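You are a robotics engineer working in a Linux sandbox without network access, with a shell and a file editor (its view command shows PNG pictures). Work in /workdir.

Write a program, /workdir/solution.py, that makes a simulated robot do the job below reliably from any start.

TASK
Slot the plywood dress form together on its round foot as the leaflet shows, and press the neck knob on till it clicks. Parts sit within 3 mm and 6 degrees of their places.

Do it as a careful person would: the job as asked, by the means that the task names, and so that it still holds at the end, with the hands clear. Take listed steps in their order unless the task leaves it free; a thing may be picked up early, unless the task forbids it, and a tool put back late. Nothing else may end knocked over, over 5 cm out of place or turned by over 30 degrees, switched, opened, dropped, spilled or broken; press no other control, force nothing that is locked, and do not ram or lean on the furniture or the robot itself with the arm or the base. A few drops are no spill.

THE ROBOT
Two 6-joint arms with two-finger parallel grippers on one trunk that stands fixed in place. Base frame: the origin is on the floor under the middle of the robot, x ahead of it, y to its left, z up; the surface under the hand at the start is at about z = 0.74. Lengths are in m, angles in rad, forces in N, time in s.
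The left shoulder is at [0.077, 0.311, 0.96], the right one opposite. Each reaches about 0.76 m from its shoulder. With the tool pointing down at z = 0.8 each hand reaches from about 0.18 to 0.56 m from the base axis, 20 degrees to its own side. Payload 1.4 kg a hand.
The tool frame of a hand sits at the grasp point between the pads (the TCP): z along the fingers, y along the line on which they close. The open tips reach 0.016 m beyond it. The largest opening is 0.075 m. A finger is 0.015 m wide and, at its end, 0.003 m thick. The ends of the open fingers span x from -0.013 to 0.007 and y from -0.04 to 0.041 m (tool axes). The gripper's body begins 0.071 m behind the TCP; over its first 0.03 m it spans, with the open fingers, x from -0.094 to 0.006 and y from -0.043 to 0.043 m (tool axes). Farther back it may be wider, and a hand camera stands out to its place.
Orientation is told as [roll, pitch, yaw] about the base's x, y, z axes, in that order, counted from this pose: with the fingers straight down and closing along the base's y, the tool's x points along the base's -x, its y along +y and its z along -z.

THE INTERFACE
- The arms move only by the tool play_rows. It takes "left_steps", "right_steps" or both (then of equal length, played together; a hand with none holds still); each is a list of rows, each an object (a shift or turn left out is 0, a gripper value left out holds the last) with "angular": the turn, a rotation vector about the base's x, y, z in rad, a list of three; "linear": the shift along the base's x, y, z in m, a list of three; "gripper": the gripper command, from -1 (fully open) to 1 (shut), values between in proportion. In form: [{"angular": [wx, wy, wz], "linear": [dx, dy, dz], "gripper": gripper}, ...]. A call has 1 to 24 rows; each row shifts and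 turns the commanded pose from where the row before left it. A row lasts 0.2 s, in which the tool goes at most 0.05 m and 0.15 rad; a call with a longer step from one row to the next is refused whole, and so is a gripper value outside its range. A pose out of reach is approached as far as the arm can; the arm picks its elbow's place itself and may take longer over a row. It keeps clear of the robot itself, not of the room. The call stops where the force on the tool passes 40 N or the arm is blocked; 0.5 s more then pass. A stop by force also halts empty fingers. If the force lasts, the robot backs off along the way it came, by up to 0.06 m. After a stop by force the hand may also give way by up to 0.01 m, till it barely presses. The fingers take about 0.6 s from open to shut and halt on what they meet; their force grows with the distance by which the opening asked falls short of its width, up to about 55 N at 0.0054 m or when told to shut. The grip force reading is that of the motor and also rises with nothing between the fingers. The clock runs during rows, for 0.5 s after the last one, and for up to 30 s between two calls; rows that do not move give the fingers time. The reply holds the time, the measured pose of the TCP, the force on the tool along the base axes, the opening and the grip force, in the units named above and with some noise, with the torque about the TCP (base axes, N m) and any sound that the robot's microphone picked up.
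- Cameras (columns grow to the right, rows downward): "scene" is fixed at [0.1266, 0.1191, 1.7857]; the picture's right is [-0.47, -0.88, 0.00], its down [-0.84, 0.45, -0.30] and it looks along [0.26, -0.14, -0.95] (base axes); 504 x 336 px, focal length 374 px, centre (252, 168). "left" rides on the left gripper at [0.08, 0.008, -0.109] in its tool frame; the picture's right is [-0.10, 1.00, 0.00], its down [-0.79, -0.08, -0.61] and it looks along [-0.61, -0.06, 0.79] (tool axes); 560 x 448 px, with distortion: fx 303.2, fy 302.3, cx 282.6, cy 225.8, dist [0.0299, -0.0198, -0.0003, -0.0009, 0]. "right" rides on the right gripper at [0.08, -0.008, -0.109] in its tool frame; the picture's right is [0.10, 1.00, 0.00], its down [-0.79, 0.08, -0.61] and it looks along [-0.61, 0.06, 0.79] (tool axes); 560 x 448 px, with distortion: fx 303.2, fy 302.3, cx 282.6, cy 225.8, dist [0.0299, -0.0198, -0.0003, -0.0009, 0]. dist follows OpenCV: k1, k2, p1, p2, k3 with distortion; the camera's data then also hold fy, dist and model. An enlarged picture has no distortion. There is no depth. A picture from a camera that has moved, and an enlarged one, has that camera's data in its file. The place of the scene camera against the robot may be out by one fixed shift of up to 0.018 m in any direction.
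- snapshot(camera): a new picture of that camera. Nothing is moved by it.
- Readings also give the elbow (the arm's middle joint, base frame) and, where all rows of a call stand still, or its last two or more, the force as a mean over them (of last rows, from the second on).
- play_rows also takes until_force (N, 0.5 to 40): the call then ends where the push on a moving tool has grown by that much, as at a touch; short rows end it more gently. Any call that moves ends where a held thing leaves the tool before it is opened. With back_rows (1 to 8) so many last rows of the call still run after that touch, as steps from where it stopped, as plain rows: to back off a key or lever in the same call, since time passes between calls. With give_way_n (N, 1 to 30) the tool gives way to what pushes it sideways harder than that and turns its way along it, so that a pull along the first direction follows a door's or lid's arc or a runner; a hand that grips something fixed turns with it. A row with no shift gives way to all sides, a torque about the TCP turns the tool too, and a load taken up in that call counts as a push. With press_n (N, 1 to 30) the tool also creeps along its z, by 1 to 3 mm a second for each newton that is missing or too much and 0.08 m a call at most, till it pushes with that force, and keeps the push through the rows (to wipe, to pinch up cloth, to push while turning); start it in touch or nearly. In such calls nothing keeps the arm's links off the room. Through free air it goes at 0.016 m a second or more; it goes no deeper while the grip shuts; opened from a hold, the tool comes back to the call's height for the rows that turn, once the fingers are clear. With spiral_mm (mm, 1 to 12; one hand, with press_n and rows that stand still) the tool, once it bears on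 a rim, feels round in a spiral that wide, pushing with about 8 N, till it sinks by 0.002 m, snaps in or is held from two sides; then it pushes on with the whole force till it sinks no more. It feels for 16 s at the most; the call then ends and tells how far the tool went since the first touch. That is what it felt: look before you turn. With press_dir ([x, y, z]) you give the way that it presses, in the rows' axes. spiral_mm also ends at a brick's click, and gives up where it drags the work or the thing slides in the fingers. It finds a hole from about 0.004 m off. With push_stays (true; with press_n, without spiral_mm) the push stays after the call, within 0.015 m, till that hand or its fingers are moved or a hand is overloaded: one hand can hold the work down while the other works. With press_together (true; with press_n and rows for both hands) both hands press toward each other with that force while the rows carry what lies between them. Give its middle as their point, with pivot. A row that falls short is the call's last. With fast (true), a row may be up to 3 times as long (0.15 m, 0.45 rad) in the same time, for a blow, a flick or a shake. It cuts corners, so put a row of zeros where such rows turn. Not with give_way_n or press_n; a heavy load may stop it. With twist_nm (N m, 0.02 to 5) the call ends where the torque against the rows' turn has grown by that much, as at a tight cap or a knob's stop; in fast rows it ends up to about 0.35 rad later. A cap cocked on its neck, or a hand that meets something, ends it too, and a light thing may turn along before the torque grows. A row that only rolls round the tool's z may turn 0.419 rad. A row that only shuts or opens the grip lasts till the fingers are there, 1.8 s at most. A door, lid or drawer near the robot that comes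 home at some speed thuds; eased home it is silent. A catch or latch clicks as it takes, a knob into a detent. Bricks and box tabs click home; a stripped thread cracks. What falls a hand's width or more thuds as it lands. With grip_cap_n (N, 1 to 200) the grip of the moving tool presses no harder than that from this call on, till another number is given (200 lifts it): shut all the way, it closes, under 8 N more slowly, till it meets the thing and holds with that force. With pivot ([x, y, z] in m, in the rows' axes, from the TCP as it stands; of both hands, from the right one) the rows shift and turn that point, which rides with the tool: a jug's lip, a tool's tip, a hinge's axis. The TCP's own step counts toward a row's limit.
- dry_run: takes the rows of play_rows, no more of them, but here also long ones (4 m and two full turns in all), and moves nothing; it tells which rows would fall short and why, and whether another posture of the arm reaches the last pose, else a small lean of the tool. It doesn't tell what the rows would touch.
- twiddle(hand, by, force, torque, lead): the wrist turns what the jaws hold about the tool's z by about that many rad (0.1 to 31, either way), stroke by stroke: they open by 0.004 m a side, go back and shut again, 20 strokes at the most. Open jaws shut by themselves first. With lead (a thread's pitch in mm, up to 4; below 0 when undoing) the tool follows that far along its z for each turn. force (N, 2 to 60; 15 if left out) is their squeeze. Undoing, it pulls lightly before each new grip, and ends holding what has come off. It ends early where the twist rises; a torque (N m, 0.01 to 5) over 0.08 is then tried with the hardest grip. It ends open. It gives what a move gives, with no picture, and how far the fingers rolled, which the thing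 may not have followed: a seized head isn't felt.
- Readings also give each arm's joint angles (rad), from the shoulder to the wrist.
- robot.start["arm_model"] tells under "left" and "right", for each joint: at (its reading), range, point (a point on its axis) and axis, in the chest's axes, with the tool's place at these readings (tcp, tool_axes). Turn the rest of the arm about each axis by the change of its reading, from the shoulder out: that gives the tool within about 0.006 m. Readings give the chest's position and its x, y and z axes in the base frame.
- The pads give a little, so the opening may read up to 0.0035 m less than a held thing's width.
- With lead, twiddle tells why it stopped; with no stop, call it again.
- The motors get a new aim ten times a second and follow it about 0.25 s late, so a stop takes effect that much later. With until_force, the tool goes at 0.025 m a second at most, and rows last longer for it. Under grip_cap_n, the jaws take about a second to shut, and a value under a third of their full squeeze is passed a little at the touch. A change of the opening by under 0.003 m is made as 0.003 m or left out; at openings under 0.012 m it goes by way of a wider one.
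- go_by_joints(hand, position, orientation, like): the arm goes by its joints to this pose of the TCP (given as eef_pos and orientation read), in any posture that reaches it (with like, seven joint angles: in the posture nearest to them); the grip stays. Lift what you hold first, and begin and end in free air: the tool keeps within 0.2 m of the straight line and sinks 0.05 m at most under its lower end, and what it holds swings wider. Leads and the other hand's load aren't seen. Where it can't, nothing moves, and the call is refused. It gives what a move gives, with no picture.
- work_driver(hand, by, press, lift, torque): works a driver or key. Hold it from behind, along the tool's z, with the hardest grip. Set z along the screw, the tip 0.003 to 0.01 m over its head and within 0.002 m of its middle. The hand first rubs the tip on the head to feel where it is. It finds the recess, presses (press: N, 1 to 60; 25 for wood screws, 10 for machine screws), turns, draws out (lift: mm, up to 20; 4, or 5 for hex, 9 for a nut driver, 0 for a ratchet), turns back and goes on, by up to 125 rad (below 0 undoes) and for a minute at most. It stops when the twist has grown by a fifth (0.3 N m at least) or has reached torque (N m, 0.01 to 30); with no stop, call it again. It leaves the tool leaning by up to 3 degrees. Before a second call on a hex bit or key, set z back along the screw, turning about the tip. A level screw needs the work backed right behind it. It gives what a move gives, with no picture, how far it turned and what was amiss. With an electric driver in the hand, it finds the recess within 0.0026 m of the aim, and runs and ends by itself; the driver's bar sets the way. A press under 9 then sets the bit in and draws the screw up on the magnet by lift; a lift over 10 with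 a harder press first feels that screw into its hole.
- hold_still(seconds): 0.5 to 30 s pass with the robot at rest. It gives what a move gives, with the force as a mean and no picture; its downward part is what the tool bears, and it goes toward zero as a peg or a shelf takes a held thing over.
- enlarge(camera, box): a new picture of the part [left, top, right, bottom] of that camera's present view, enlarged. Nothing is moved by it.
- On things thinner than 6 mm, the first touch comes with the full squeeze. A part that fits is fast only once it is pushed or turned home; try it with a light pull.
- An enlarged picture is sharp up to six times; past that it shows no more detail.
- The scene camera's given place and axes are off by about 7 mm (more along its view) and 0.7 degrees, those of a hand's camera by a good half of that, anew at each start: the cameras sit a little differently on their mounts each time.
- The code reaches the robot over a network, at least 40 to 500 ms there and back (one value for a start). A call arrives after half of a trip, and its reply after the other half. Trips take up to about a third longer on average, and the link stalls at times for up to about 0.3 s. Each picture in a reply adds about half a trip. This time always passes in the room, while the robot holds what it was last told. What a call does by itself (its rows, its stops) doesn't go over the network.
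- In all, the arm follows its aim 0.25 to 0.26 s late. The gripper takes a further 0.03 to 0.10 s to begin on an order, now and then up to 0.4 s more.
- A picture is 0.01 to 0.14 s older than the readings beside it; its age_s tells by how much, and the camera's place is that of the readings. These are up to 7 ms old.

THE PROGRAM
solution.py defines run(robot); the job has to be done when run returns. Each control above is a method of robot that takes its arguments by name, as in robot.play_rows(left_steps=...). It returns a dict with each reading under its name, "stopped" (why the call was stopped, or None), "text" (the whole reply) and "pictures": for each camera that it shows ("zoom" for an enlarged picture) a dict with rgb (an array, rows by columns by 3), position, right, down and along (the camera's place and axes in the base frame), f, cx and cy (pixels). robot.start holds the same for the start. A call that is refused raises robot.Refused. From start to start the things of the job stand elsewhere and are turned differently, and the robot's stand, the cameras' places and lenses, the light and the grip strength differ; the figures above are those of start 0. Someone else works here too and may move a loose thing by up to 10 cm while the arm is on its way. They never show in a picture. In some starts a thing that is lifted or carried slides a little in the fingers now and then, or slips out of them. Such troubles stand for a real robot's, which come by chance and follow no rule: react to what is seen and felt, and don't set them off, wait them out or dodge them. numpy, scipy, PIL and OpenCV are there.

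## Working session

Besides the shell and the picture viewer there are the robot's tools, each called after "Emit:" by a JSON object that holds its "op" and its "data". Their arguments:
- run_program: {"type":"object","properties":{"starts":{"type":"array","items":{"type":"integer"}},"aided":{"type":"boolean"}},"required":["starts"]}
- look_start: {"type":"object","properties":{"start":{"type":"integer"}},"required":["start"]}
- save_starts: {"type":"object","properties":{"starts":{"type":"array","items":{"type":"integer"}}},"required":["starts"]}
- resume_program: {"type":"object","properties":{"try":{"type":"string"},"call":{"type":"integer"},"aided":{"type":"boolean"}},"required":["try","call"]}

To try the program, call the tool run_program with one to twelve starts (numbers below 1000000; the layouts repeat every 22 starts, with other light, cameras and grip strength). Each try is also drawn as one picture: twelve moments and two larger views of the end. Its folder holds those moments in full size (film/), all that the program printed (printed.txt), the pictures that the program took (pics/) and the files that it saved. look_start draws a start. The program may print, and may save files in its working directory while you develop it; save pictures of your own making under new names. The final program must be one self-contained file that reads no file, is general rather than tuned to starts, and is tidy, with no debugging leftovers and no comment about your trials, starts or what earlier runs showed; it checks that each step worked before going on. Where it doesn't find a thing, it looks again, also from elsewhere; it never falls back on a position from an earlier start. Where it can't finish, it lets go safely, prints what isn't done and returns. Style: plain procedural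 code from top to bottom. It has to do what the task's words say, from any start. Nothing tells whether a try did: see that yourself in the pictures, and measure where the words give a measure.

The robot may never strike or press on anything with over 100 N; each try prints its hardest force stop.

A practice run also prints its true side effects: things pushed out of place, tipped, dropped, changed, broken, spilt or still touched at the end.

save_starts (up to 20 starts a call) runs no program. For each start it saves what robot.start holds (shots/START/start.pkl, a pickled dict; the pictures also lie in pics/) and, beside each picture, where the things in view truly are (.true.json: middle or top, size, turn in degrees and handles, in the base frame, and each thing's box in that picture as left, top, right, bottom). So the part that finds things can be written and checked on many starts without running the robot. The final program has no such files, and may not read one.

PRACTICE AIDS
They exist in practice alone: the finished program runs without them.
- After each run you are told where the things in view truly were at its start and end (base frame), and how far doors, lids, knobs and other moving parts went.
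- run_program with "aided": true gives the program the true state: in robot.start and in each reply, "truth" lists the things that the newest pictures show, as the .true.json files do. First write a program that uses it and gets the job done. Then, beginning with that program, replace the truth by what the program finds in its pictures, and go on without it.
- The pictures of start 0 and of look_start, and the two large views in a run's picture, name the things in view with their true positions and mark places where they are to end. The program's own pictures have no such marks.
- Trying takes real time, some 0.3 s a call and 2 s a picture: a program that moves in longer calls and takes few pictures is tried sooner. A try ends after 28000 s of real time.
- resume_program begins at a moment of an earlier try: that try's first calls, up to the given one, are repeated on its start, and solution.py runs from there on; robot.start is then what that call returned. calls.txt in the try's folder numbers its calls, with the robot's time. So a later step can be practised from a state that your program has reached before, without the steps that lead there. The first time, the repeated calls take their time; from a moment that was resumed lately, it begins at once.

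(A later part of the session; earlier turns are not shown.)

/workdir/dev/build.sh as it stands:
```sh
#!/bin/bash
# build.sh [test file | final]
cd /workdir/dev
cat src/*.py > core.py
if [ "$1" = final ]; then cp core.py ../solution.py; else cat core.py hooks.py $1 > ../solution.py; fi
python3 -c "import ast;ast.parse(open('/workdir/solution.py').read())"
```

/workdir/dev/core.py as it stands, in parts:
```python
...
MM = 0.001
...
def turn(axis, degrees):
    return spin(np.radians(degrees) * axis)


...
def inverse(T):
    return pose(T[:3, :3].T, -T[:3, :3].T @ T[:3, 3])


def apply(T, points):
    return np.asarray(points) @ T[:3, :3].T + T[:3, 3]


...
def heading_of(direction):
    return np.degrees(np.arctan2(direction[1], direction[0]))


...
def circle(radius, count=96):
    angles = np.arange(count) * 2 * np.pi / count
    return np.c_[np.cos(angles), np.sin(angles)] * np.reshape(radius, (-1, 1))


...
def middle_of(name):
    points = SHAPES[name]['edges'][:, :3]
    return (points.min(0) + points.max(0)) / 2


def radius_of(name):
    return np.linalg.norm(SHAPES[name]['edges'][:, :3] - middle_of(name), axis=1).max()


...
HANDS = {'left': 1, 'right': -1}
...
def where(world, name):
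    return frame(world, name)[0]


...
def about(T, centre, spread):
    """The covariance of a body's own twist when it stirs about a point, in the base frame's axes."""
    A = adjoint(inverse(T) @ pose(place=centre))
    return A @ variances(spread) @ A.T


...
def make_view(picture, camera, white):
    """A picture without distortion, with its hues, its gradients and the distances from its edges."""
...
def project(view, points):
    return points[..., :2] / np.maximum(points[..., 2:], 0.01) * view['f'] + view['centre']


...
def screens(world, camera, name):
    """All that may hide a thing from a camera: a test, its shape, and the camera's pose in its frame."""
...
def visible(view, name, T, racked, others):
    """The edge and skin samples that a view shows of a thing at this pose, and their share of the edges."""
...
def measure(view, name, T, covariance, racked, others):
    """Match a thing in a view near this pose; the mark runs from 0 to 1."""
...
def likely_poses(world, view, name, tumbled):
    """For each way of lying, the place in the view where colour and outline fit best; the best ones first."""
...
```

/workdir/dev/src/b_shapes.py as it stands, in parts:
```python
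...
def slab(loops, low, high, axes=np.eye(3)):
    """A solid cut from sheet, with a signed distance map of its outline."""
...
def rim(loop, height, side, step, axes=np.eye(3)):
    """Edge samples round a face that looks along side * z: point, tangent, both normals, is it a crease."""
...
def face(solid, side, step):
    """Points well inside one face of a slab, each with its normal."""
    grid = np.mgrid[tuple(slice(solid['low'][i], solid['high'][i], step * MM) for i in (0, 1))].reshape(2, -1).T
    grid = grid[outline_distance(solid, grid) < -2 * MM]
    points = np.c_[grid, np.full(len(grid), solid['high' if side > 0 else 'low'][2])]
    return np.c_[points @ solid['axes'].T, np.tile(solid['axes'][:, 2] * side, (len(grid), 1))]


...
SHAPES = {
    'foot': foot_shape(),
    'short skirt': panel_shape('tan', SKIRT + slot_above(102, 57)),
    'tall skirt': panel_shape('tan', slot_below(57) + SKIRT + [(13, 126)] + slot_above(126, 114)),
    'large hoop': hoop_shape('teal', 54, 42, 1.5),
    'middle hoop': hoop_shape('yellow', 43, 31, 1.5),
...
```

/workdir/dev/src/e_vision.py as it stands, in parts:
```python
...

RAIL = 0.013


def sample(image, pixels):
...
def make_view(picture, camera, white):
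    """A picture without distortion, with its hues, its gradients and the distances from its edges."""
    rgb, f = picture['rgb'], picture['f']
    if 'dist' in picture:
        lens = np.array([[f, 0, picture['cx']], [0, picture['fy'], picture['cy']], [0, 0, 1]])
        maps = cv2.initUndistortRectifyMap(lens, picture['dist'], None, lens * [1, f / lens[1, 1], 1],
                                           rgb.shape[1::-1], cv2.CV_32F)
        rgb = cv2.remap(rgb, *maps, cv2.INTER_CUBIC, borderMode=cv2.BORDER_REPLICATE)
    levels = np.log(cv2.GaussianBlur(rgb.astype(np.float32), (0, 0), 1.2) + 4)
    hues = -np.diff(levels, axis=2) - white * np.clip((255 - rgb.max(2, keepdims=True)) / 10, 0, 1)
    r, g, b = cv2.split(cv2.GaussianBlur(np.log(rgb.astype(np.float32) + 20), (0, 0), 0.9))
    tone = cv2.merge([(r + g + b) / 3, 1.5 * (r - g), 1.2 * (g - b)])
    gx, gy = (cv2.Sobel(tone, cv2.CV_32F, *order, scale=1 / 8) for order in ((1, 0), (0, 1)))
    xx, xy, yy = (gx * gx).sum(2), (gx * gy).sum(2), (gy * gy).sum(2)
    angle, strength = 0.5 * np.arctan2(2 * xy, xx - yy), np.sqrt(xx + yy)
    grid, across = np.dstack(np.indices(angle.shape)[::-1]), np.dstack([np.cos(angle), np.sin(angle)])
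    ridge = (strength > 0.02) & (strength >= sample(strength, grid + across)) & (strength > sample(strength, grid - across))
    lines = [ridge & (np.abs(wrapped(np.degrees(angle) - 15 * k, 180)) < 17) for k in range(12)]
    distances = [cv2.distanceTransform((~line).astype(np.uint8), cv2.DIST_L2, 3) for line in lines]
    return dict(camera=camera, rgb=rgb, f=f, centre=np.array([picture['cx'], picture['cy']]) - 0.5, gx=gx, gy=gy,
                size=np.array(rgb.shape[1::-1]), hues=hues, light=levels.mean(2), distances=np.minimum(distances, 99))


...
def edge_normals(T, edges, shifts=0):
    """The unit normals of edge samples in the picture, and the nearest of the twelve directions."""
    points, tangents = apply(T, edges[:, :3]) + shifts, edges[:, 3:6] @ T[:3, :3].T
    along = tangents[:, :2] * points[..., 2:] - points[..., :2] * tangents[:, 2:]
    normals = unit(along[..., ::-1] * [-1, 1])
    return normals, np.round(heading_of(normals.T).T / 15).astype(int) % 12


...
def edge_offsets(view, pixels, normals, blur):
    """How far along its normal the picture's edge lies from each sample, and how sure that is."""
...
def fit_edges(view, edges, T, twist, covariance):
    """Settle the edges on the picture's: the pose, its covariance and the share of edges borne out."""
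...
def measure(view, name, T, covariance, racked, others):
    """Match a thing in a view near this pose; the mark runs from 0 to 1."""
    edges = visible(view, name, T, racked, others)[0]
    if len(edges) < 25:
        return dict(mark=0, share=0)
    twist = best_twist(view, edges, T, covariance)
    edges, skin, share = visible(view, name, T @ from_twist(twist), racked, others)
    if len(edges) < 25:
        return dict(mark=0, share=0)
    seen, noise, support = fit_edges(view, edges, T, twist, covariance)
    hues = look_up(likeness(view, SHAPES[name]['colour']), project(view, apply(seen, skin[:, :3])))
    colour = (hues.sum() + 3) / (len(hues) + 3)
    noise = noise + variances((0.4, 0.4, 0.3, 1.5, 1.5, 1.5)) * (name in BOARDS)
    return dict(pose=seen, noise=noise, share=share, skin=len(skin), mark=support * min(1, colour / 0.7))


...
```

```bash
cd /workdir/dev; cat src/f_motion.py src/g_finding.py src/h_task.py; cat hooks.py; cat t5.py; cat o1.py
```

```text
# ---------------------------------------------------------------- motion

def play(world, hand, rows, **options):
    """Run rows in calls of an allowed length; returns the last reply."""
    for k in range(0, len(rows), 24):
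        reply = world['robot'].play_rows(**{hand + '_steps': rows[k:k + 24]}, **options)
        world['reply'] = {**world['reply'], **reply}
        for each in HANDS:
            note_tool(world, each, read_pose(world['reply'], each))
        if reply['stopped']:
            break
    return reply


def rows_between(A, B, step):
    shift, rotation = B[:3, 3] - A[:3, 3], Rotation.from_matrix(B[:3, :3] @ A[:3, :3].T).as_rotvec()
    count = int(max(np.linalg.norm(shift) / step, np.linalg.norm(rotation) / min(4 * step, 0.14))) + 1
    return [{'linear': (shift / count).tolist(), 'angular': (rotation / count).tolist()}] * count


def set_fingers(world, hand, opening):
    """Ask for an opening and return the one reached."""
    order = float(np.clip(1 - 2 * opening / WIDEST, -1, 1))
    return play(world, hand, [{'gripper': order}])[hand + '_opening']


def check_load(world, hand):
    name = held_by(world, hand)
    if name and world['reply'][hand + '_opening'] < 0.003:
        forget(world, name)
        raise Setback(f'the {name} slipped out of the fingers')


def nudge(world, hand, T, step=0.01, **options):
    """Move the tool straight to a true pose; returns the rows played."""
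    rows = rows_between(world['told'][hand], arm_chain(hand, joints_for(world, hand, T)[0])[2], step)
    play(world, hand, rows, **options)
    check_load(world, hand)
    return rows


def settle(world, hand, T, tolerance=0.4):
    """Nudge the tool until its reading is within so many mm of a pose in free air."""
    for _ in range(4):
        distance, angle = apart(where(world, hand), T)
        if distance + angle < tolerance:
            break
        nudge(world, hand, T)


def surroundings(world, hand, ignore=()):
    """What a hand has to keep clear of: the solids of the things, and the other arm as balls."""
    other = next(each for each in HANDS if each != hand)
    solids = [(inverse(where(world, name)), solid, middle(world, name), radius_of(name)) for name in things(world)
              if name not in ignore and world['parent'][name] != hand for solid in SHAPES[name]['solids']]
    joints = arm_chain(other, arm_joints(other, world['told'][other])[0])[0]
    arm = np.c_[np.r_[np.linspace(joints[2], joints[3], 6), joints[4:5]], np.full(7, 0.045)]
    balls = gripper_balls(world['reply'][other + '_opening'])
    balls = np.r_[thinned(balls, 50), BALLS]
    return solids, np.r_[arm, np.c_[apply(where(world, other), balls[:, :3]), balls[:, 3] + 0.015]]


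def clearance(around, balls, T):
    """How far balls that ride with the tool at this pose stay from the table and all around."""
    solids, other_arm = around
    points, radii = apply(T, balls[:, :3]), balls[:, 3]
    gap = (points[:, 2] - radii).min() - TABLE
    for into, solid, centre, radius in solids:
        near = np.linalg.norm(points - centre, axis=1) - radii - radius < gap
        if near.any():
            gap = min(gap, (solid_distance(solid, apply(into, points[near])) - radii[near]).min())
    few = np.r_[0:len(points):9, np.nonzero(radii > 0.02)[0]]
    between = np.linalg.norm(points[few, None] - other_arm[:, :3], axis=2) - radii[few, None] - other_arm[:, 3]
    return min(gap, between.min())


def hand_balls(world, hand):
    """The hand as it is now, with what it holds."""
    balls, name = gripper_balls(world['reply'][hand + '_opening']), held_by(world, hand)
    if not name:
        return balls
    load = apply(relative(world, hand, name)[0], thinned(SHAPES[name]['edges'], 200)[:, :3])
    return np.r_[balls, np.c_[load, np.zeros(len(load))]]


def home(hand):
    return pose(tool_axes(0, 20), (0.29, 0.42 * HANDS[hand], 0.99))


def route(world, hand, stops):
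    """Joint readings along the way through these poses, or None if one of them is out of reach."""
    corners, path = [joints_for(world, hand, T) for T in stops], []
    if min(margin for _, margin in corners[1:]) < 0.002:
        return None
    for (a, _), (b, _) in zip(corners, corners[1:]):
        count = int(np.ceil(np.abs((b - a) * [0.55, 0.5, 0.45, 0.3, 0.2, 0.13]).max() / 0.012))
        path += list(np.linspace(a, b, count + 1)[1:])
    return path


def travel(world, hand, goal):
    """Go to a pose over the lowest way that keeps clear of everything."""
    start, around, balls = where(world, hand), surroundings(world, hand), hand_balls(world, hand)
    ends, best = [(T[:3, 3], clearance(around, balls, T)) for T in (start, goal)], (-0.004, None)
    for detour, height in ((d, h) for d in ([], [home(hand)]) for h in (0, 0.85, 0.89, 0.93, 0.97, 1.01, 1.05, 1.09)):
        up, down = (shifted(T, Z * max(0, height - T[2, 3])) for T in (start, goal))
        path = route(world, hand, [start, up, *detour, down, goal])
        if path is None:
            continue
        spare = min([1] + [clearance(around, balls, T) - min([0.025] + [gap - MM + 0.2 * np.linalg.norm(T[:3, 3] - end)
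                                                                     for end, gap in ends])
                           for T in (true_tool(world, hand, joints) for joints in path)])
        if spare > best[0] or best[1] is None and spare > -0.02:
            best = spare, path
        if spare >= 0:
            break
    if best[1] is None:
        raise Setback(f'the {hand} hand has no free way')
    poses = [world['told'][hand]] + [arm_chain(hand, joints)[2] for joints in best[1][::-2][::-1]]
    rows = [row for A, B in zip(poses, poses[1:]) for row in rows_between(A, B, 0.035)]
    stopped = play(world, hand, rows)['stopped'] if rows else None
    check_load(world, hand)
    if stopped:
        raise Setback(f'the {hand} hand was stopped on its way: {stopped}')
    settle(world, hand, goal, 4)


def face_spot(world, hand, spot, distance, elevation, headings):
    """Bring a hand's camera to look at a spot, as nearly from this elevation and one of these headings as it can."""
    around, balls = surroundings(world, hand), gripper_balls(WIDEST)
    options = [(min(abs(wrapped(heading - wish)) for wish in headings) / 25 + abs(up - elevation) / 20 + farther / 0.04,
                heading, up, distance + farther)
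               for heading in range(-110, 111, 10) for up in range(10, 71, 10) for farther in (0, 0.04, 0.1, 0.18)]
    for _, heading, up, away in sorted(options):
        axes = tool_axes(heading, 67 - up)
        T = pose(axes, spot - away * turn(Z, heading) @ turn(Y, up) @ X - axes @ world['mount'][hand][:3, 3])
        if joints_for(world, hand, T)[1] > 0.012 and clearance(around, balls, T) > 0.025:
            if world['reply'][hand + '_opening'] < WIDEST - 0.003 and not held_by(world, hand):
                set_fingers(world, hand, WIDEST)
            return travel(world, hand, T)
    raise Setback(f'the {hand} camera cannot be brought to look')


def azimuth(hand, spot):
    return heading_of(spot - shoulder(hand))


# ---------------------------------------------------------------- finding things

# Spots that together show the part of the table within reach.
SPOTS = [np.array([x, y, TABLE + 0.02]) for x in (0.54, 0.38) for y in (0.05, 0.3, -0.2, -0.42)]


def rests(name, tumbled):
    """The ways a thing may lie: its axes, the height of what it lies on, its leeway in degrees and mm, is it racked."""
    yaws = [turn(Z, angle) for angle in range(0, 360, 15)]
    if name == 'foot':
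        return [(R, 0, 0.05, 0.3, False) for R in yaws[:6]]
    if name in BOARDS:
        return [(turn(Z, angle), 0, 0.05, 0.3, False) for angle in range(0, 180, 10)]
    if name in HOOPS:
        return [(np.eye(3), 8, 8, 8, False) if tumbled else (np.eye(3), 16, 0.3, 0.5, False)]
    if name == 'knob':
        tipped = [R @ turn(Y, tilt) for tilt in (90, 138) for R in yaws] + [R @ turn(Y, 22) for R in yaws[::3]]
        return [(R, 4, 8, 5, False) for R in [np.eye(3), turn(Y, 180)] + tipped]
    lopsided = name == 'narrow bodice'
    flat = [(R @ turn(X, tilt), 5, 10, 8, False) for R in yaws for tilt in (90, -90)[:1 + lopsided]]
    return flat if tumbled else [(R, 8, 1, 0.5, True) for R in yaws[:12 + 12 * lopsided]]


def likely_poses(world, view, name, tumbled):
    """For each way of lying, the place in the view where colour and outline fit best; the best ones first."""
    into, colour = inverse(where(world, view['camera'])), likeness(view, SHAPES[name]['colour'])
    step, found = max(0.0025, radius_of(name) / 10), []
    grid = np.mgrid[0.26:0.71:step, -0.6:0.6:step, 0:1].reshape(3, -1).T
    for other in things(world):
        distance = np.linalg.norm((grid - middle(world, other))[:, :2], axis=1)
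        if other in BOARDS.get(name, ()):
            grid = grid[distance < 0.13]
        elif other != name and other not in BOARDS:
            grid = grid[distance > 0.4 * radius_of(other)]
    spots = apply(into, grid + Z * (TABLE + 0.014))
    reach = 2 * int(0.5 * radius_of(name) * view['f'] / np.median(np.abs(spots[:, 2]))) + 9
    grid = grid[in_picture(view, spots, -20) & (look_up(cv2.dilate(colour, np.ones((reach, reach))), project(view, spots)) > 0.6)]
    for rest in rests(name, tumbled) if len(grid) else ():
        axes, floor, _, _, racked = rest
        height = TABLE + floor * MM - (SHAPES[name]['edges'][:, :3] @ axes[2]).min()
        centre = grid.mean(0)
        T = pose(axes, centre - axes @ middle_of(name) * [1, 1, 0] + Z * height)
        edges, skin = facing(name, into @ T, racked)
        if len(skin) < 5:
            continue
        shifts = ((grid - centre) @ into[:3, :3].T)[:, None].astype(np.float32)
        hues = look_up(colour, project(view, apply(into @ T, thinned(skin, 13)[:, :3]).astype(np.float32) + shifts)).mean(1)
        keep, edges = np.nonzero(hues > 0.4)[0], thinned(edges, 70)
        if len(keep):
            blur = max(1.5, 0.7 * step * view['f'] / (into @ T)[2, 3])
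            marks = np.minimum(hues[keep], 0.8) * nearness(view, apply(into @ T, edges[:, :3]) + shifts[keep],
                                                           edge_normals(into @ T, edges, shifts[keep])[1], blur)
            found.append((marks.max(), shifted(T, grid[keep[marks.argmax()]] - centre), rest))
    return [entry[1:] for entry in sorted(found, key=lambda entry: -entry[0]) if entry[0] > 0.3]


def find_in(world, view, name, tumbled):
    """Search a whole view for a thing and take it in; true if it was there."""
    camera, matches = view['camera'], []
    into, others = inverse(where(world, camera)), screens(world, camera, name)
    for T, (_, _, lean, rise, racked) in likely_poses(world, view, name, tumbled)[:8 if name == 'knob' else 3]:
        centre, play = apply(T, middle_of(name)), 1.5 + radius_of(name) / 12 / MM
        match = measure(view, name, into @ T, about(T, centre, (lean + 2.5, lean + 2.5, 8, play, play, rise + 4)),
                        racked, others)
        if match['mark'] > 0.7 and match['share'] > (0.4 if name in BOARDS else 0.65) and match['skin'] > 10:
            matches.append((match['mark'], match, T, about(T, centre, (lean, lean, 30, 50, 50, rise)), racked))
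    if not matches:
        return False
    _, match, T, covariance, racked = max(matches, key=lambda entry: entry[0])
    put(world, name, T, None, covariance)
    absorb(world, camera, name, match['pose'], match['noise'])
    (world['racked'].add if racked else world['racked'].discard)(name)
    return True


def forget(world, name):
    world['last_seen'][name] = middle(world, name)
    del world['local'][name]


def view_spot(world, source, spot, radius):
    """A view of the table round a spot, from above."""
    if source in HANDS:
        face_spot(world, source, spot, 0.2 + radius, 50, [azimuth(source, spot) / 2])
    view = take_view(world, source, spot + np.r_[np.c_[circle(radius, 12), np.zeros(12)], [Z * radius * 0.7]])
    for name in things(world):
        observe(world, view, name, 1)
    return view


def survey(world):
    """Look over the table with both hands' cameras until every thing is found."""
    order = ('foot', 'tall skirt', 'short skirt', 'wide bodice', 'narrow bodice', *HOOPS, *BOARDS, 'knob')
    for spot in SPOTS:
        missing = [name for name in order if name not in things(world)]
        if set(missing) <= set(BOARDS):
            break
        view = view_spot(world, 'left' if spot[1] > 0 else 'right', spot, 0.16)
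        for name in missing:
            if name not in BOARDS or len(set(BOARDS[name]) & set(things(world))) > 1:
                find_in(world, view, name, False)


def wake_up(world):
    """Calibrate the hands' cameras and move the hands out of the way."""
    for hand in HANDS:
        picture = world['robot'].start['pictures'][hand]
        if not calibrate_camera(world, hand, picture):
            print(f'the {hand} camera could not be calibrated')
        world['white'][hand] = white_of(picture)
    world['white']['scene'] = white_of(world['robot'].start['pictures']['scene'])
    for hand in HANDS:
        travel(world, hand, home(hand))


def run(robot):
    world = new_world(robot)
    wake_up(world)
    survey(world)
    _report(world)


# ================= dev hooks =================
import pickle as _pk, time as _time, copy as _copy, os as _os, traceback as _tb
np.set_printoptions(precision=2, suppress=True, linewidth=200)
_S = dict(n=0, view=None, im=None, t0=_time.time(), truth=None, calls=0)
_TRUE = {'weighted round foot': 'foot', 'short skirt panel': 'short skirt', 'tall skirt panel': 'tall skirt', 'wide bodice panel': 'wide bodice', 'narrow bodice panel': 'narrow bodice', 'large hoop': 'large hoop', 'middle hoop': 'middle hoop', 'small hoop': 'small hoop', 'neck knob': 'knob'}
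def _state(world):
    return _copy.deepcopy({k: ({a: b for a, b in v.items() if a not in ('pictures', 'truth', 'arm_model')} if k == 'reply' else v) for k, v in world.items() if k != 'robot'})
def _flush():
    if _S['im'] is not None:
        im = _S['im'][::-1, ::-1] if _S['view']['camera'] != 'scene' else _S['im']
        im = np.ascontiguousarray(im[:, :, ::-1]); cv2.putText(im, str(_S['n']), (3, 22), 0, 0.8, (0, 0, 255), 2)
        cv2.imwrite(f"v{_S['n']:03d}.jpg", im, [cv2.IMWRITE_JPEG_QUALITY, 90])
_make_view, _take_view, _measure, _observe, _find_in, _play = make_view, take_view, measure, observe, find_in, play
def make_view(picture, camera, white):
    _S['pic'] = picture
    return _make_view(picture, camera, white)
def take_view(world, source, points):
    view = _take_view(world, source, points); _flush()
    _S['n'] += 1; _S['calls'] += 1; _S['view'] = view; _S['im'] = view['rgb'].copy()
    _pk.dump((_state(world), _S['pic'], source), open(f"w{_S['n']:03d}.pkl", 'wb'))
    print(f"-- view {_S['n']} {source} f={view['f']:.0f} call {_S['calls']} t={_time.time() - _S['t0']:.0f}")
    return view
def measure(view, name, T, covariance, racked, others):
    m = _measure(view, name, T, covariance, racked, others); _S['m'] = m; _S.setdefault('ms', []).append((round(float(m['mark']), 2), round(float(m['share']), 2)))
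    return m
def _draw(world, view, name, T, colour):
    if _S['im'] is None: return
    E = visible(view, name, T, name in world['racked'], screens(world, view['camera'], name))[0]
    for u, v in project(view, apply(T, E[:, :3])): cv2.circle(_S['im'], (int(u * 16), int(v * 16)), 6, colour, -1, cv2.LINE_AA, 4)
def observe(world, view, name, doubt=3):
    T0 = relative(world, view['camera'], name)[0]; ok = _observe(world, view, name, doubt); m = _S['m']
    if 'pose' in m:
        e = to_twist(inverse(T0) @ m['pose']); _draw(world, view, name, m['pose'], (0, 0, 255) if ok else (255, 0, 0))
        print(f"   {'saw ' if ok else 'MISS'} {name} d{doubt} mark {m['mark']:.2f} share {m['share']:.2f} off", np.degrees(e[:3]), e[3:] * 1000)
    return ok
def find_in(world, view, name, tumbled):
    _S['ms'] = []; t = _time.time(); ok = _find_in(world, view, name, tumbled)
    if ok: _draw(world, view, name, relative(world, view['camera'], name)[0], (0, 255, 0))
    if ok or _S['ms']: print(f"   {'FOUND' if ok else 'no'} {name}", _S['ms'], f'{_time.time() - t:.1f}s', *([middle(world, name) * 1000, round(np.degrees(np.arccos(where(world, name)[2, 2])))] if ok else []))
    return ok
def play(world, hand, rows, **options):
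    r = _play(world, hand, rows, **options); _S['calls'] += (len(rows) + 23) // 24
    s = sum(np.array(x.get('linear', [0, 0, 0.])) for x in rows) * 1000
    print(f"   play {hand} {len(rows)} rows", s, rows[-1].get('gripper', ''), 'at', np.array(r[hand + '_eef_pos']) * 1000, 'F', r[hand + '_contact_force'], 'open', r[hand + '_opening'], r['stopped'] or '', [l for l in r['text'].split('\n') if 'ound' in l or 'click' in l or 'thud' in l] or '')
    return r
def _report(world):
    for t in world['robot'].start.get('truth', []):
        n = _TRUE.get(t['name'])
        if n in things(world): print('  start truth', n, (middle(world, n) - t['centre']) * 1000, t['tilt'])
    for h in HANDS: print(h, 'joints', np.degrees(world['x'][SLOTS[h + ' joints']]), 'cam', world['x'][SLOTS[h + ' camera']][3:] * 1000, 'base', np.degrees(world['x'][SLOTS[h + ' base']][:3]), world['x'][SLOTS[h + ' base']][3:] * 1000)
_new_world, _run = new_world, run
def new_world(robot):
    _S['world'] = _new_world(robot); return _S['world']
def run(robot):
    try: (_test if '_test' in globals() else _run)(robot)
    except Exception: print(_tb.format_exc())
    finally: _flush(); _pk.dump(_state(_S['world']), open('wend.pkl', 'wb')); print('views', _S['n'], 'calls', _S['calls'], 'real', round(_time.time() - _S['t0']), 'sim', _S['world']['reply']['time_s'])
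def _test(robot):
    world = new_world(robot); wake_up(world)
    order = ('foot', 'tall skirt', 'short skirt', 'wide bodice', 'narrow bodice', *HOOPS, *BOARDS, 'knob')
    for hand, spot in (('left', SPOTS[0]), ('left', SPOTS[1]), ('right', SPOTS[0]), ('right', SPOTS[2]), ('right', np.array([0.40,-0.2,0.76]))):
        view = view_spot(world, hand, spot, 0.16)
        for name in order:
            if name not in things(world) and (name not in BOARDS or len(set(BOARDS[name]) & set(things(world))) > 1): find_in(world, view, name, False)
    K = np.array([t['centre'] for t in robot.start['truth'] if t['name'] == 'neck knob'] or [middle(world, 'knob')])[0]
    if 'knob' in things(world): K = middle(world, 'knob')
    for up, hd in ((50, 0), (30, 60)):
        face_spot(world, 'right', K, 0.21, up, [hd])
        view = take_view(world, 'right', K + 0.035 * np.r_[np.eye(3), -np.eye(3)])
        if 'knob' in things(world): observe(world, view, 'knob')
    _report(world)
import pickle,sys,time,types,os
sys.path.insert(0,'/workdir'); import solution as S
from solution import *
os.makedirs('/tmp/o',exist_ok=True); os.chdir('/tmp/o')
st=int(sys.argv[1]); L=pickle.load(open(f'/workdir/runs/007_start{st}/log.pkl','rb'))
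robot=types.SimpleNamespace(start=L[0][2]); w=new_world(robot)
for h in HANDS:
    p=robot.start['pictures'][h]; print(calibrate_camera(w,h,p),white_of(p)); w['white'][h]=white_of(p)
order = ('foot', *BOARDS, 'tall skirt', 'short skirt', 'wide bodice', 'narrow bodice', *HOOPS, 'knob')
k=0
for n,kw,r in L[1:]:
    if n=='play_rows':
        w['reply']={**w['reply'],**r}
        for h in HANDS: note_tool(w,h,read_pose(w['reply'],h))
    if n=='snapshot':
        k+=1; h=kw['camera']
        if k not in (4,5,6,12,15,20,31,33,34,41,49): continue
        robot.snapshot=lambda camera:r; robot.enlarge=None
        v=S.take_view(w,h,where(w,h+' camera')[:3,3]+np.random.randn(500,3))
        for nm in things(w): S.observe(w,v,nm,1)
        for nm in order:
            if nm not in things(w): S.find_in(w,v,nm,False)
S._flush(); S._report(w)
```

```bash
cd /workdir; ls runs/008_start0 runs/008_start1; cat runs/008_start0/printed.txt | head -90; cat dev/mont.py
```

```text
runs/008_start0:
calls.txt
film
film.png
pics
printed.txt
solution.py
v001.jpg
v002.jpg
v003.jpg
v004.jpg
v005.jpg
v006.jpg
v007.jpg
w001.pkl
w002.pkl
w003.pkl
w004.pkl
w005.pkl
w006.pkl
w007.pkl
wend.pkl

runs/008_start1:
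calls.txt
film
film.png
pics
printed.txt
solution.py
v001.jpg
v002.jpg
v003.jpg
v004.jpg
v005.jpg
v006.jpg
v007.jpg
w001.pkl
w002.pkl
w003.pkl
w004.pkl
w005.pkl
w006.pkl
w007.pkl
wend.pkl
   play left 6 rows [ 29.6  -42.64   3.84]  at [291.5 422.3 992.6] F [0.8, 1.0, 1.1] open 0.0751  
   play right 6 rows [30.3  42.44 30.44]  at [ 291.  -421.5  991.9] F [0.7, -1.5, 0.6] open 0.0751  
   play left 26 rows [ 128.5  -360.06  -35.01]  at [418.8  61.1 958.1] F [-1.6, 1.7, -0.5] open 0.0751  
-- view 1 left f=566 call 5 t=4
   no foot [(0.5, 0.95), (0.31, 0.95), (0.5, 0.95)] 0.2s
   no small hoop [(0.39, 0.7)] 0.2s
   play left 14 rows [  0.69 230.47  -2.05]  at [421.4 290.9 954.1] F [0.6, -0.3, -1.3] open 0.0751  
-- view 2 left f=563 call 7 t=7
   no foot [(0.18, 1.0), (0.13, 1.0), (0.07, 1.0)] 0.2s
   FOUND tall skirt [(0.84, 0.81), (0.84, 0.79), (0.84, 0.79)] 0.3s [618.64 269.48 811.  ] 1
   FOUND short skirt [(0.91, 1.0), (0.91, 1.0), (0.84, 1.0)] 0.3s [463.01 287.66 798.96] 0
   FOUND wide bodice [(0.92, 0.96), (0.92, 0.96), (0.92, 0.95)] 0.2s [548.68 327.41 791.95] 0
   FOUND narrow bodice [(0.87, 1.0), (0.88, 1.0), (0.88, 1.0)] 0.3s [535.28 226.39 779.97] 0
   FOUND panel board [(0.34, 0.7), (0.99, 0.41), (1.0, 0.41)] 0.2s [522.48 279.49 743.97] 0
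   no knob [(0.0, 0.0), (0.0, 0.0), (0.0, 0.0), (0.0, 0.0), (0.0, 0.0), (0.0, 0.0), (0.0, 0.0), (0.12, 0.51)] 1.5s
   play right 29 rows [131.21 436.76 -33.38]  at [422.9  15.8 959.6] F [-2.6, -3.1, -2.0] open 0.0751  
-- view 3 right f=568 call 10 t=14
   saw  narrow bodice d1 mark 0.98 share 0.64 off [ 0.62 -2.05  3.62] [30.98  0.82  6.1 ]
   saw  panel board d1 mark 0.77 share 0.30 off [ 0.03 -0.86 -1.16] [ 0.14 -1.66  0.67]
   no foot [(0.3, 0.94), (0.3, 0.94)] 0.2s
   play right 15 rows [   0.69 -219.93   -2.38]  at [ 423.  -202.1  955.8] F [5.1, 1.6, 1.5] open 0.0751  
-- view 4 right f=566 call 12 t=17
   FOUND large hoop [(0.85, 0.98)] 0.1s [ 607.35 -224.46  758.01] 0
   FOUND small hoop [(0.8, 1.0)] 0.2s [ 500.09 -145.56  758.06] 0
   FOUND hoop board [(0.94, 0.65), (0.35, 0.78), (0.87, 0.63)] 0.3s [ 537.64 -211.77  743.97] 0
   no knob [(0.62, 1.0), (0.41, 1.0), (0.67, 1.0)] 0.3s
   play right 11 rows [-140.34   -0.33    1.79]  at [ 283.4 -204.3  957.8] F [1.7, 0.6, 1.3] open 0.0751  
-- view 5 right f=566 call 14 t=20
   saw  large hoop d1 mark 0.81 share 0.49 off [-0.07  0.04 -0.4 ] [-0.16 -0.12  0.93]
   saw  small hoop d1 mark 0.82 share 1.00 off [-0.03 -0.3   0.25] [-0.03 -0.05 -0.19]
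   saw  hoop board d1 mark 0.94 share 0.68 off [-0.12  0.16  0.09] [ 0.03 -0.15 -0.08]
   no middle hoop [(0.68, 0.9)] 0.1s
   FOUND knob [(0.74, 1.0), (0.76, 1.0), (0.51, 1.0), (0.72, 1.0), (0.74, 1.0), (0.33, 1.0)] 0.7s [ 536.32 -335.92  755.15] 91
   play right 20 rows [ 236.26 -115.93 -118.98]  at [ 517.8 -319.1  839.8] F [-3.8, 0.8, 0.4] open 0.0751  
-- view 6 right f=1361 call 16 t=23
   MISS knob d3 mark 0.30 share 1.00 off [-7.92 -7.16 -2.97] [ 1.34 -2.95  2.98]
   play right 14 rows [ -3.32 -52.98 -13.49]  at [ 517.5 -373.7  828.1] F [-0.2, 0.7, -0.7] open 0.0751  
   play right 1 rows [-2.85  1.48 -2.38]  at [ 513.5 -371.9  823.7] F [2.7, 0.6, 0.9] open 0.0751  
-- view 7 right f=1361 call 19 t=25
   MISS knob d3 mark 0.25 share 1.00 off [ 4.   -1.68  1.32] [ 5.5   2.63 -1.72]
  start truth short skirt [ 3.22 -5.99  0.03] 0
  start truth tall skirt [  2.43 -10.32   0.09] 0
  start truth wide bodice [ 4.63 -8.04 -0.06] 0
  start truth narrow bodice [ 0.66 -8.04 -0.01] 0
  start truth large hoop [ -8.77 -14.07   0.01] 0
  start truth small hoop [ -5.78 -11.86   0.11] 0
  start truth knob [-10.68 -12.92  -5.85] 0
left joints [-0.19 -0.09 -0.08 -0.96 -2.82  1.49] cam [0.03 5.52 2.36] base [-0.18 -0.15  0.06] [-0.08  0.64  0.28]
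right joints [-0.25  0.01  0.11  1.7   1.77 -0.13] cam [0.59 1.53 3.06] base [-0.05 -0.11 -0.08] [-0.32 -1.    0.49]
views 7 calls 19 real 25 sim 53.5
import sys,glob
from PIL import Image, ImageDraw
def mont(fs,out,cols=3,flip=False,scale=1):
    ims=[Image.open(f).convert('RGB') for f in fs]
    ims=[im.rotate(180) if flip and im.size[0]==560 else im for im in ims]
    if scale!=1: ims=[im.resize((int(im.width*scale),int(im.height*scale)),Image.LANCZOS) for im in ims]
    w=max(i.width for i in ims); h=max(i.height for i in ims)
    W=Image.new('RGB',(w*min(cols,len(ims)),h*((len(ims)+cols-1)//cols)))
    for i,im in enumerate(ims):
        ImageDraw.Draw(im).text((3,3),fs[i].split('/')[-1],fill=(255,0,0)); W.paste(im,((i%cols)*w,(i//cols)*h))
    W.save(out)
if __name__=='__main__':
    import os
    mont(sys.argv[2:],sys.argv[1],cols=int(os.environ.get('COLS',3)),flip=bool(int(os.environ.get('FLIP',1))),scale=float(os.environ.get('SC',1)))
```

```bash
cd /workdir; cat > dev/off.py <<'E'
# offline helpers
import pickle,sys,time,types,os,glob
sys.path.insert(0,'/workdir/dev'); import core as S
from core import *
np.set_printoptions(precision=2, suppress=True, linewidth=200)
def load(run,n):
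    w,pic,src=pickle.load(open(f'/workdir/runs/{run}/w{n:03d}.pkl','rb'))
    v=make_view(pic,src+' camera'*(src in HANDS),w['white'].get(src,0))
    return w,v
def draw(v,items,scale=2,flip=True,crop=None):
    im=cv2.resize(v['rgb'],None,fx=scale,fy=scale,interpolation=cv2.INTER_CUBIC)
    for pts,col in items:
        for u,vv in (project(v,pts)+0.5)*scale-0.5: cv2.circle(im,(int(u*16),int(vv*16)),12,col,-1,cv2.LINE_AA,4)
    if crop is not None:
        c=(project(v,crop)*scale); a=np.maximum(c.min(0).astype(int)-30,0); b=c.max(0).astype(int)+30
        im=im[a[1]:b[1],a[0]:b[0]]
    return im[::-1,::-1] if flip else im
def save(path,*ims):
    h=max(i.shape[0] for i in ims)
    cv2.imwrite(path,np.hstack([np.pad(i,((0,h-i.shape[0]),(0,0),(0,0))) for i in ims])[:,:,::-1])
E
cat > /tmp/d1.py <<'E'
import sys; sys.path.insert(0,'/workdir/dev')
from off import *
ims=[]
for run,n in (('008_start0',1),('008_start1',3)):
    w,v=load(run,n)
    into=inverse(where(w,v['camera']))
    L=likely_poses(w,v,'foot',False)
    for T,r in L[:6]: print(T[:3,3]*1000,heading_of(T[:3,0]))
    T=L[0][0]; name='foot'
    centre, play = apply(T, middle_of(name)), 1.5 + radius_of(name) / 12 / MM
    m=measure(v,name,into@T,about(T,centre,(2.5,2.5,8,play,play,4.3)),False,screens(w,v['camera'],name))
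    print({k:m[k] for k in ('mark','share','skin')})
    E=visible(v,name,m['pose'],False,[])[0]
    P=apply(m['pose'],E[:,:3])
    ims.append(draw(v,[(apply(into@T,E[:,:3]),(255,0,0)),(P,(0,0,255))],4,crop=P))
save('/tmp/a.png',*ims)
E
python3 /tmp/d1.py
```

```text
[467.29  46.27 762.  ] 59.99999999999999
[467.29  46.27 762.  ] 45.0
[467.29  46.27 762.  ] 75.0
{'mark': np.float64(0.49832762657327856), 'share': np.float64(0.9475806451612904), 'skin': 143}
[503.87  58.46 762.  ] 0.0
[503.87  58.46 762.  ] 14.999999999999998
[503.87  58.46 762.  ] 75.0
[503.87  58.46 762.  ] 59.99999999999999
[503.87  58.46 762.  ] 29.999999999999996
[503.87  58.46 762.  ] 45.0
{'mark': np.float64(0.6798762883323122), 'share': np.float64(1.0), 'skin': 143}
```

View /tmp/a.png

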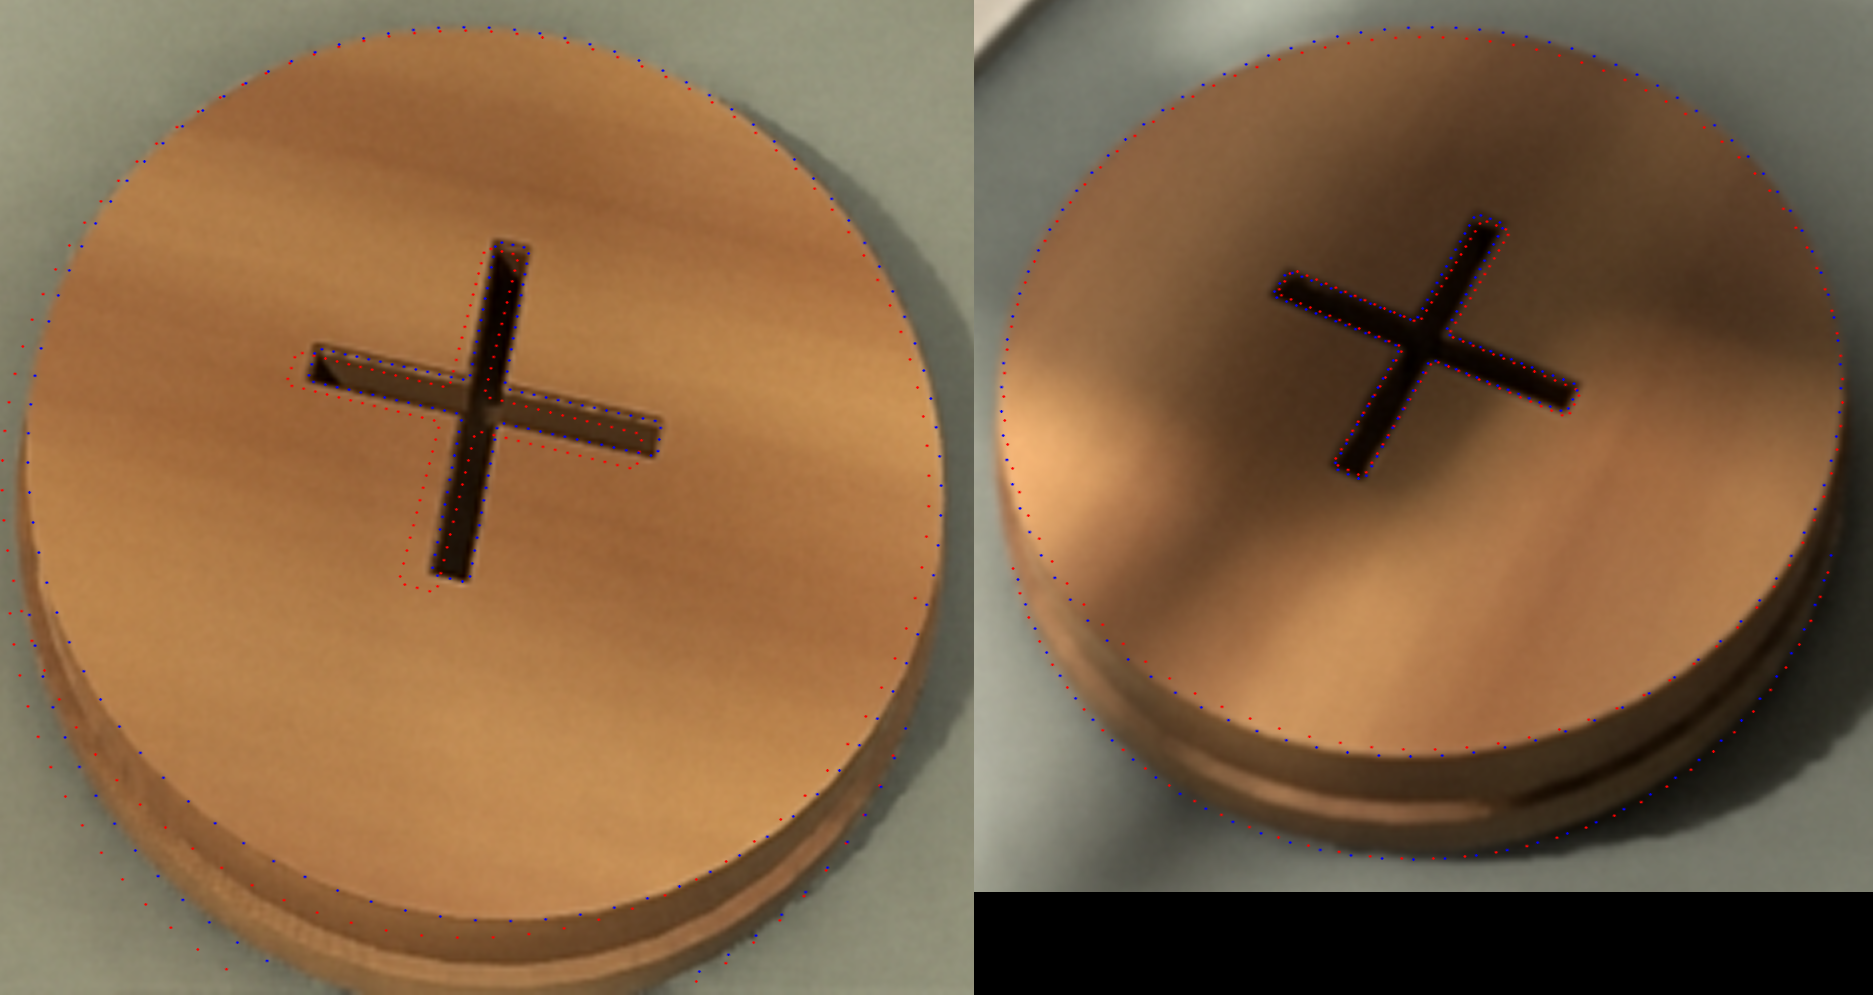

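```bash
cd /workdir; cat >> dev/off.py <<'E'
def edge_score(v,name,T,racked,others,sel=None):
    """mean closeness of model edges to picture edges after a pose fit"""
    E=visible(v,name,T,racked,others)[0]
    if len(E)<20: return 0,T
    cov=about(np.eye(4),middle_of(name),(2,2,2,3,3,3))
    seen,_,sup=fit_edges(v,E,T,np.zeros(6),cov)
    P=apply(seen,E[:,:3]); fin=max(0.8,0.22*MM*v['f']/P[:,2].mean())
    off,sure=edge_offsets(v,project(v,P),edge_normals(seen,E)[0],fin)
    return np.mean(sure*np.exp(-0.5*(off/fin/0.7)**2)),seen
def refit(name,make,p,steps,cases,rounds=3):
    p=dict(p)
    def sc(q,upd=False):
        SHAPES[name]=make(**q); r=[edge_score(c[0],name,*c[1:]) for c in cases]
        if upd:
            for c,x in zip(cases,r): c[1]=x[1]
        return np.mean([x[0] for x in r])
    best=sc(p,True); print('start',best)
    for it in range(rounds):
        for k,s in steps.items():
            s=s/2**it
            for d in (s,-s):
                moved=False
                while True:
                    q={**p,k:p[k]+d}; x=sc(q)
                    if x<=best: break
                    p,best,moved=q,x,True
                if moved: break
        best=sc(p,True); print(round(best,3),{k:round(x,2) for k,x in p.items()})
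    return p
E
cat > /tmp/d1.py <<'E'
import sys; sys.path.insert(0,'/workdir/dev')
from off import *
def mk(w,l,rb,hb):
    arm = np.array([(w, w), (l, w), (l, -w)])
    cross = np.concatenate([arm @ turn(Z, 90 * k)[:2, :2] for k in range(4)])
    top, bottom = slab([circle(58), cross], -14, 0), slab([circle(58)], -22, -14)
    edges = np.r_[rim(circle(58), 0, 1, 3), rim(cross, 0, 1, 1.6), rim(circle(rb), hb, -1, 3)]
    return dict(solids=[top, bottom], edges=edges, skin=face(top, 1, 8), colour='orange')
p=dict(w=2.9,l=23.3,rb=58,hb=-22); SHAPES['foot']=mk(**p)
cases=[]
for run,n in (('008_start0',1),('008_start0',3),('008_start1',1),('008_start1',3)):
    w,v=load(run,n)
    into=inverse(where(w,v['camera']))
    L=likely_poses(w,v,'foot',False); name='foot'
    ms=[]
    for T,_ in L[:3]:
        centre, play = apply(T, middle_of(name)), 1.5 + radius_of(name) / 12 / MM
        ms.append(measure(v,name,into@T,about(T,centre,(2.5,2.5,8,play,play,4.3)),False,screens(w,v['camera'],name)))
    m=max(ms,key=lambda m:m['mark']); print([round(m['mark'],2) for m in ms])
    cases.append([v,m['pose'],False,screens(w,v['camera'],name)])
refit('foot',mk,p,dict(w=.2,l=.3,rb=1),cases)
ims=[]
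for v,T,_,o in cases:
    P=apply(T,visible(v,'foot',T,False,o)[0][:,:3]); ims.append(draw(v,[(P,(0,0,255))],2,crop=P))
save('/tmp/a.png',*ims)
E
python3 /tmp/d1.py
```

```text
[np.float64(0.41), np.float64(0.42), np.float64(0.42)]
[np.float64(0.22)]
[np.float64(0.36), np.float64(0.36)]
[np.float64(0.59), np.float64(0.6), np.float64(0.58)]
start 0.37514997745172857
0.62 {'w': 2.3, 'l': 22.4, 'rb': 59.0, 'hb': -22}
0.621 {'w': 2.2, 'l': 22.4, 'rb': 59.0, 'hb': -22}
0.624 {'w': 2.25, 'l': 22.47, 'rb': 59.0, 'hb': -22}
```

View /tmp/a.png

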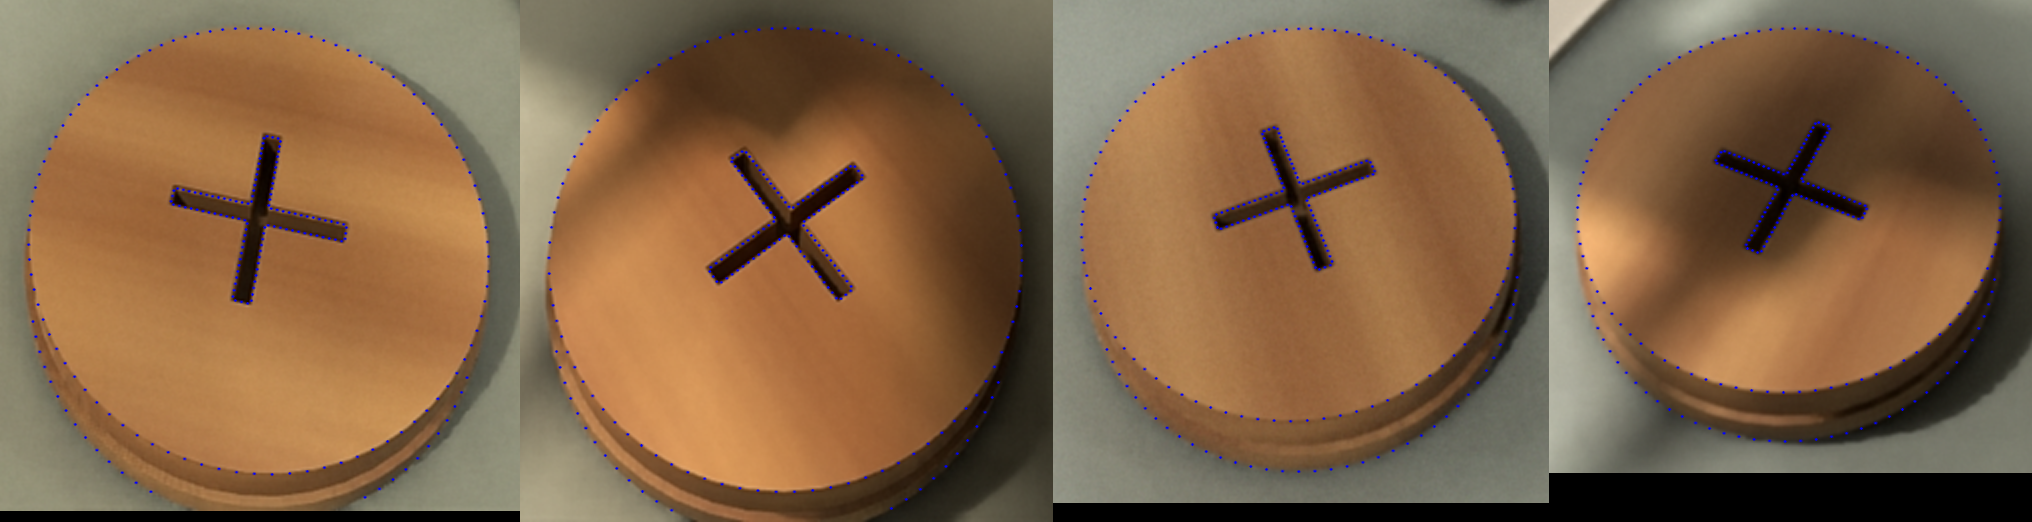

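```bash
cd /workdir; python3 - <<'E'
import re
p='dev/src/e_vision.py'; s=open(p).read()
old=s[s.index("    r, g, b = cv2.split(cv2.GaussianBlur(np.log"):s.index("    xx, xy, yy =")]
new='''    smooth = cv2.GaussianBlur(rgb.astype(np.float32), (0, 0), 0.9)
    brightest = cv2.GaussianBlur(cv2.dilate(smooth, np.ones((9, 9))), (0, 0), 2) + 15
    gx, gy = (cv2.Sobel(smooth, cv2.CV_32F, *order, scale=1 / 7) / brightest @ TONES for order in ((1, 0), (0, 1)))
'''
s=s.replace(old,new).replace("RAIL = 0.013\n","RAIL = 0.013\nTONES = np.array([(1 / 3, 1.5, 0), (1 / 3, -1.5, 1.2), (1 / 3, 0, -1.2)], np.float32)\n")
s=s.replace("return dict(pose=seen, noise=noise, share=share, skin=len(skin), mark=","return dict(pose=seen, noise=noise, share=share, skin=len(skin), support=support, mark=")
open(p,'w').write(s)
E
dev/build.sh t5.py
cat >> /tmp/d1.py <<'E'
for v,T,_,o in cases:
    sk=visible(v,'foot',T,False,o)[1]; px=project(v,apply(T,sk[:,:3])).round().astype(int)
    h=v['hues'][px[:,1],px[:,0]]; print(np.percentile(h,[5,50,95],axis=0).T)
E
python3 /tmp/d1.py
```

```text
[np.float64(0.45), np.float64(0.44), np.float64(0.45)]
[np.float64(0.25)]
[np.float64(0.39), np.float64(0.39)]
[np.float64(0.66), np.float64(0.65), np.float64(0.65)]
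start 0.4141021714986038
0.653 {'w': 2.5, 'l': 22.7, 'rb': 59.0, 'hb': -22}
0.656 {'w': 2.4, 'l': 22.7, 'rb': 59.0, 'hb': -22}
0.657 {'w': 2.45, 'l': 22.77, 'rb': 59.0, 'hb': -22}
[[0.31 0.35 0.4 ]
 [0.34 0.37 0.4 ]]
[[0.32 0.38 0.42]
 [0.33 0.38 0.42]]
[[0.31 0.36 0.41]
 [0.35 0.37 0.4 ]]
[[0.3  0.34 0.38]
 [0.31 0.35 0.38]]
```

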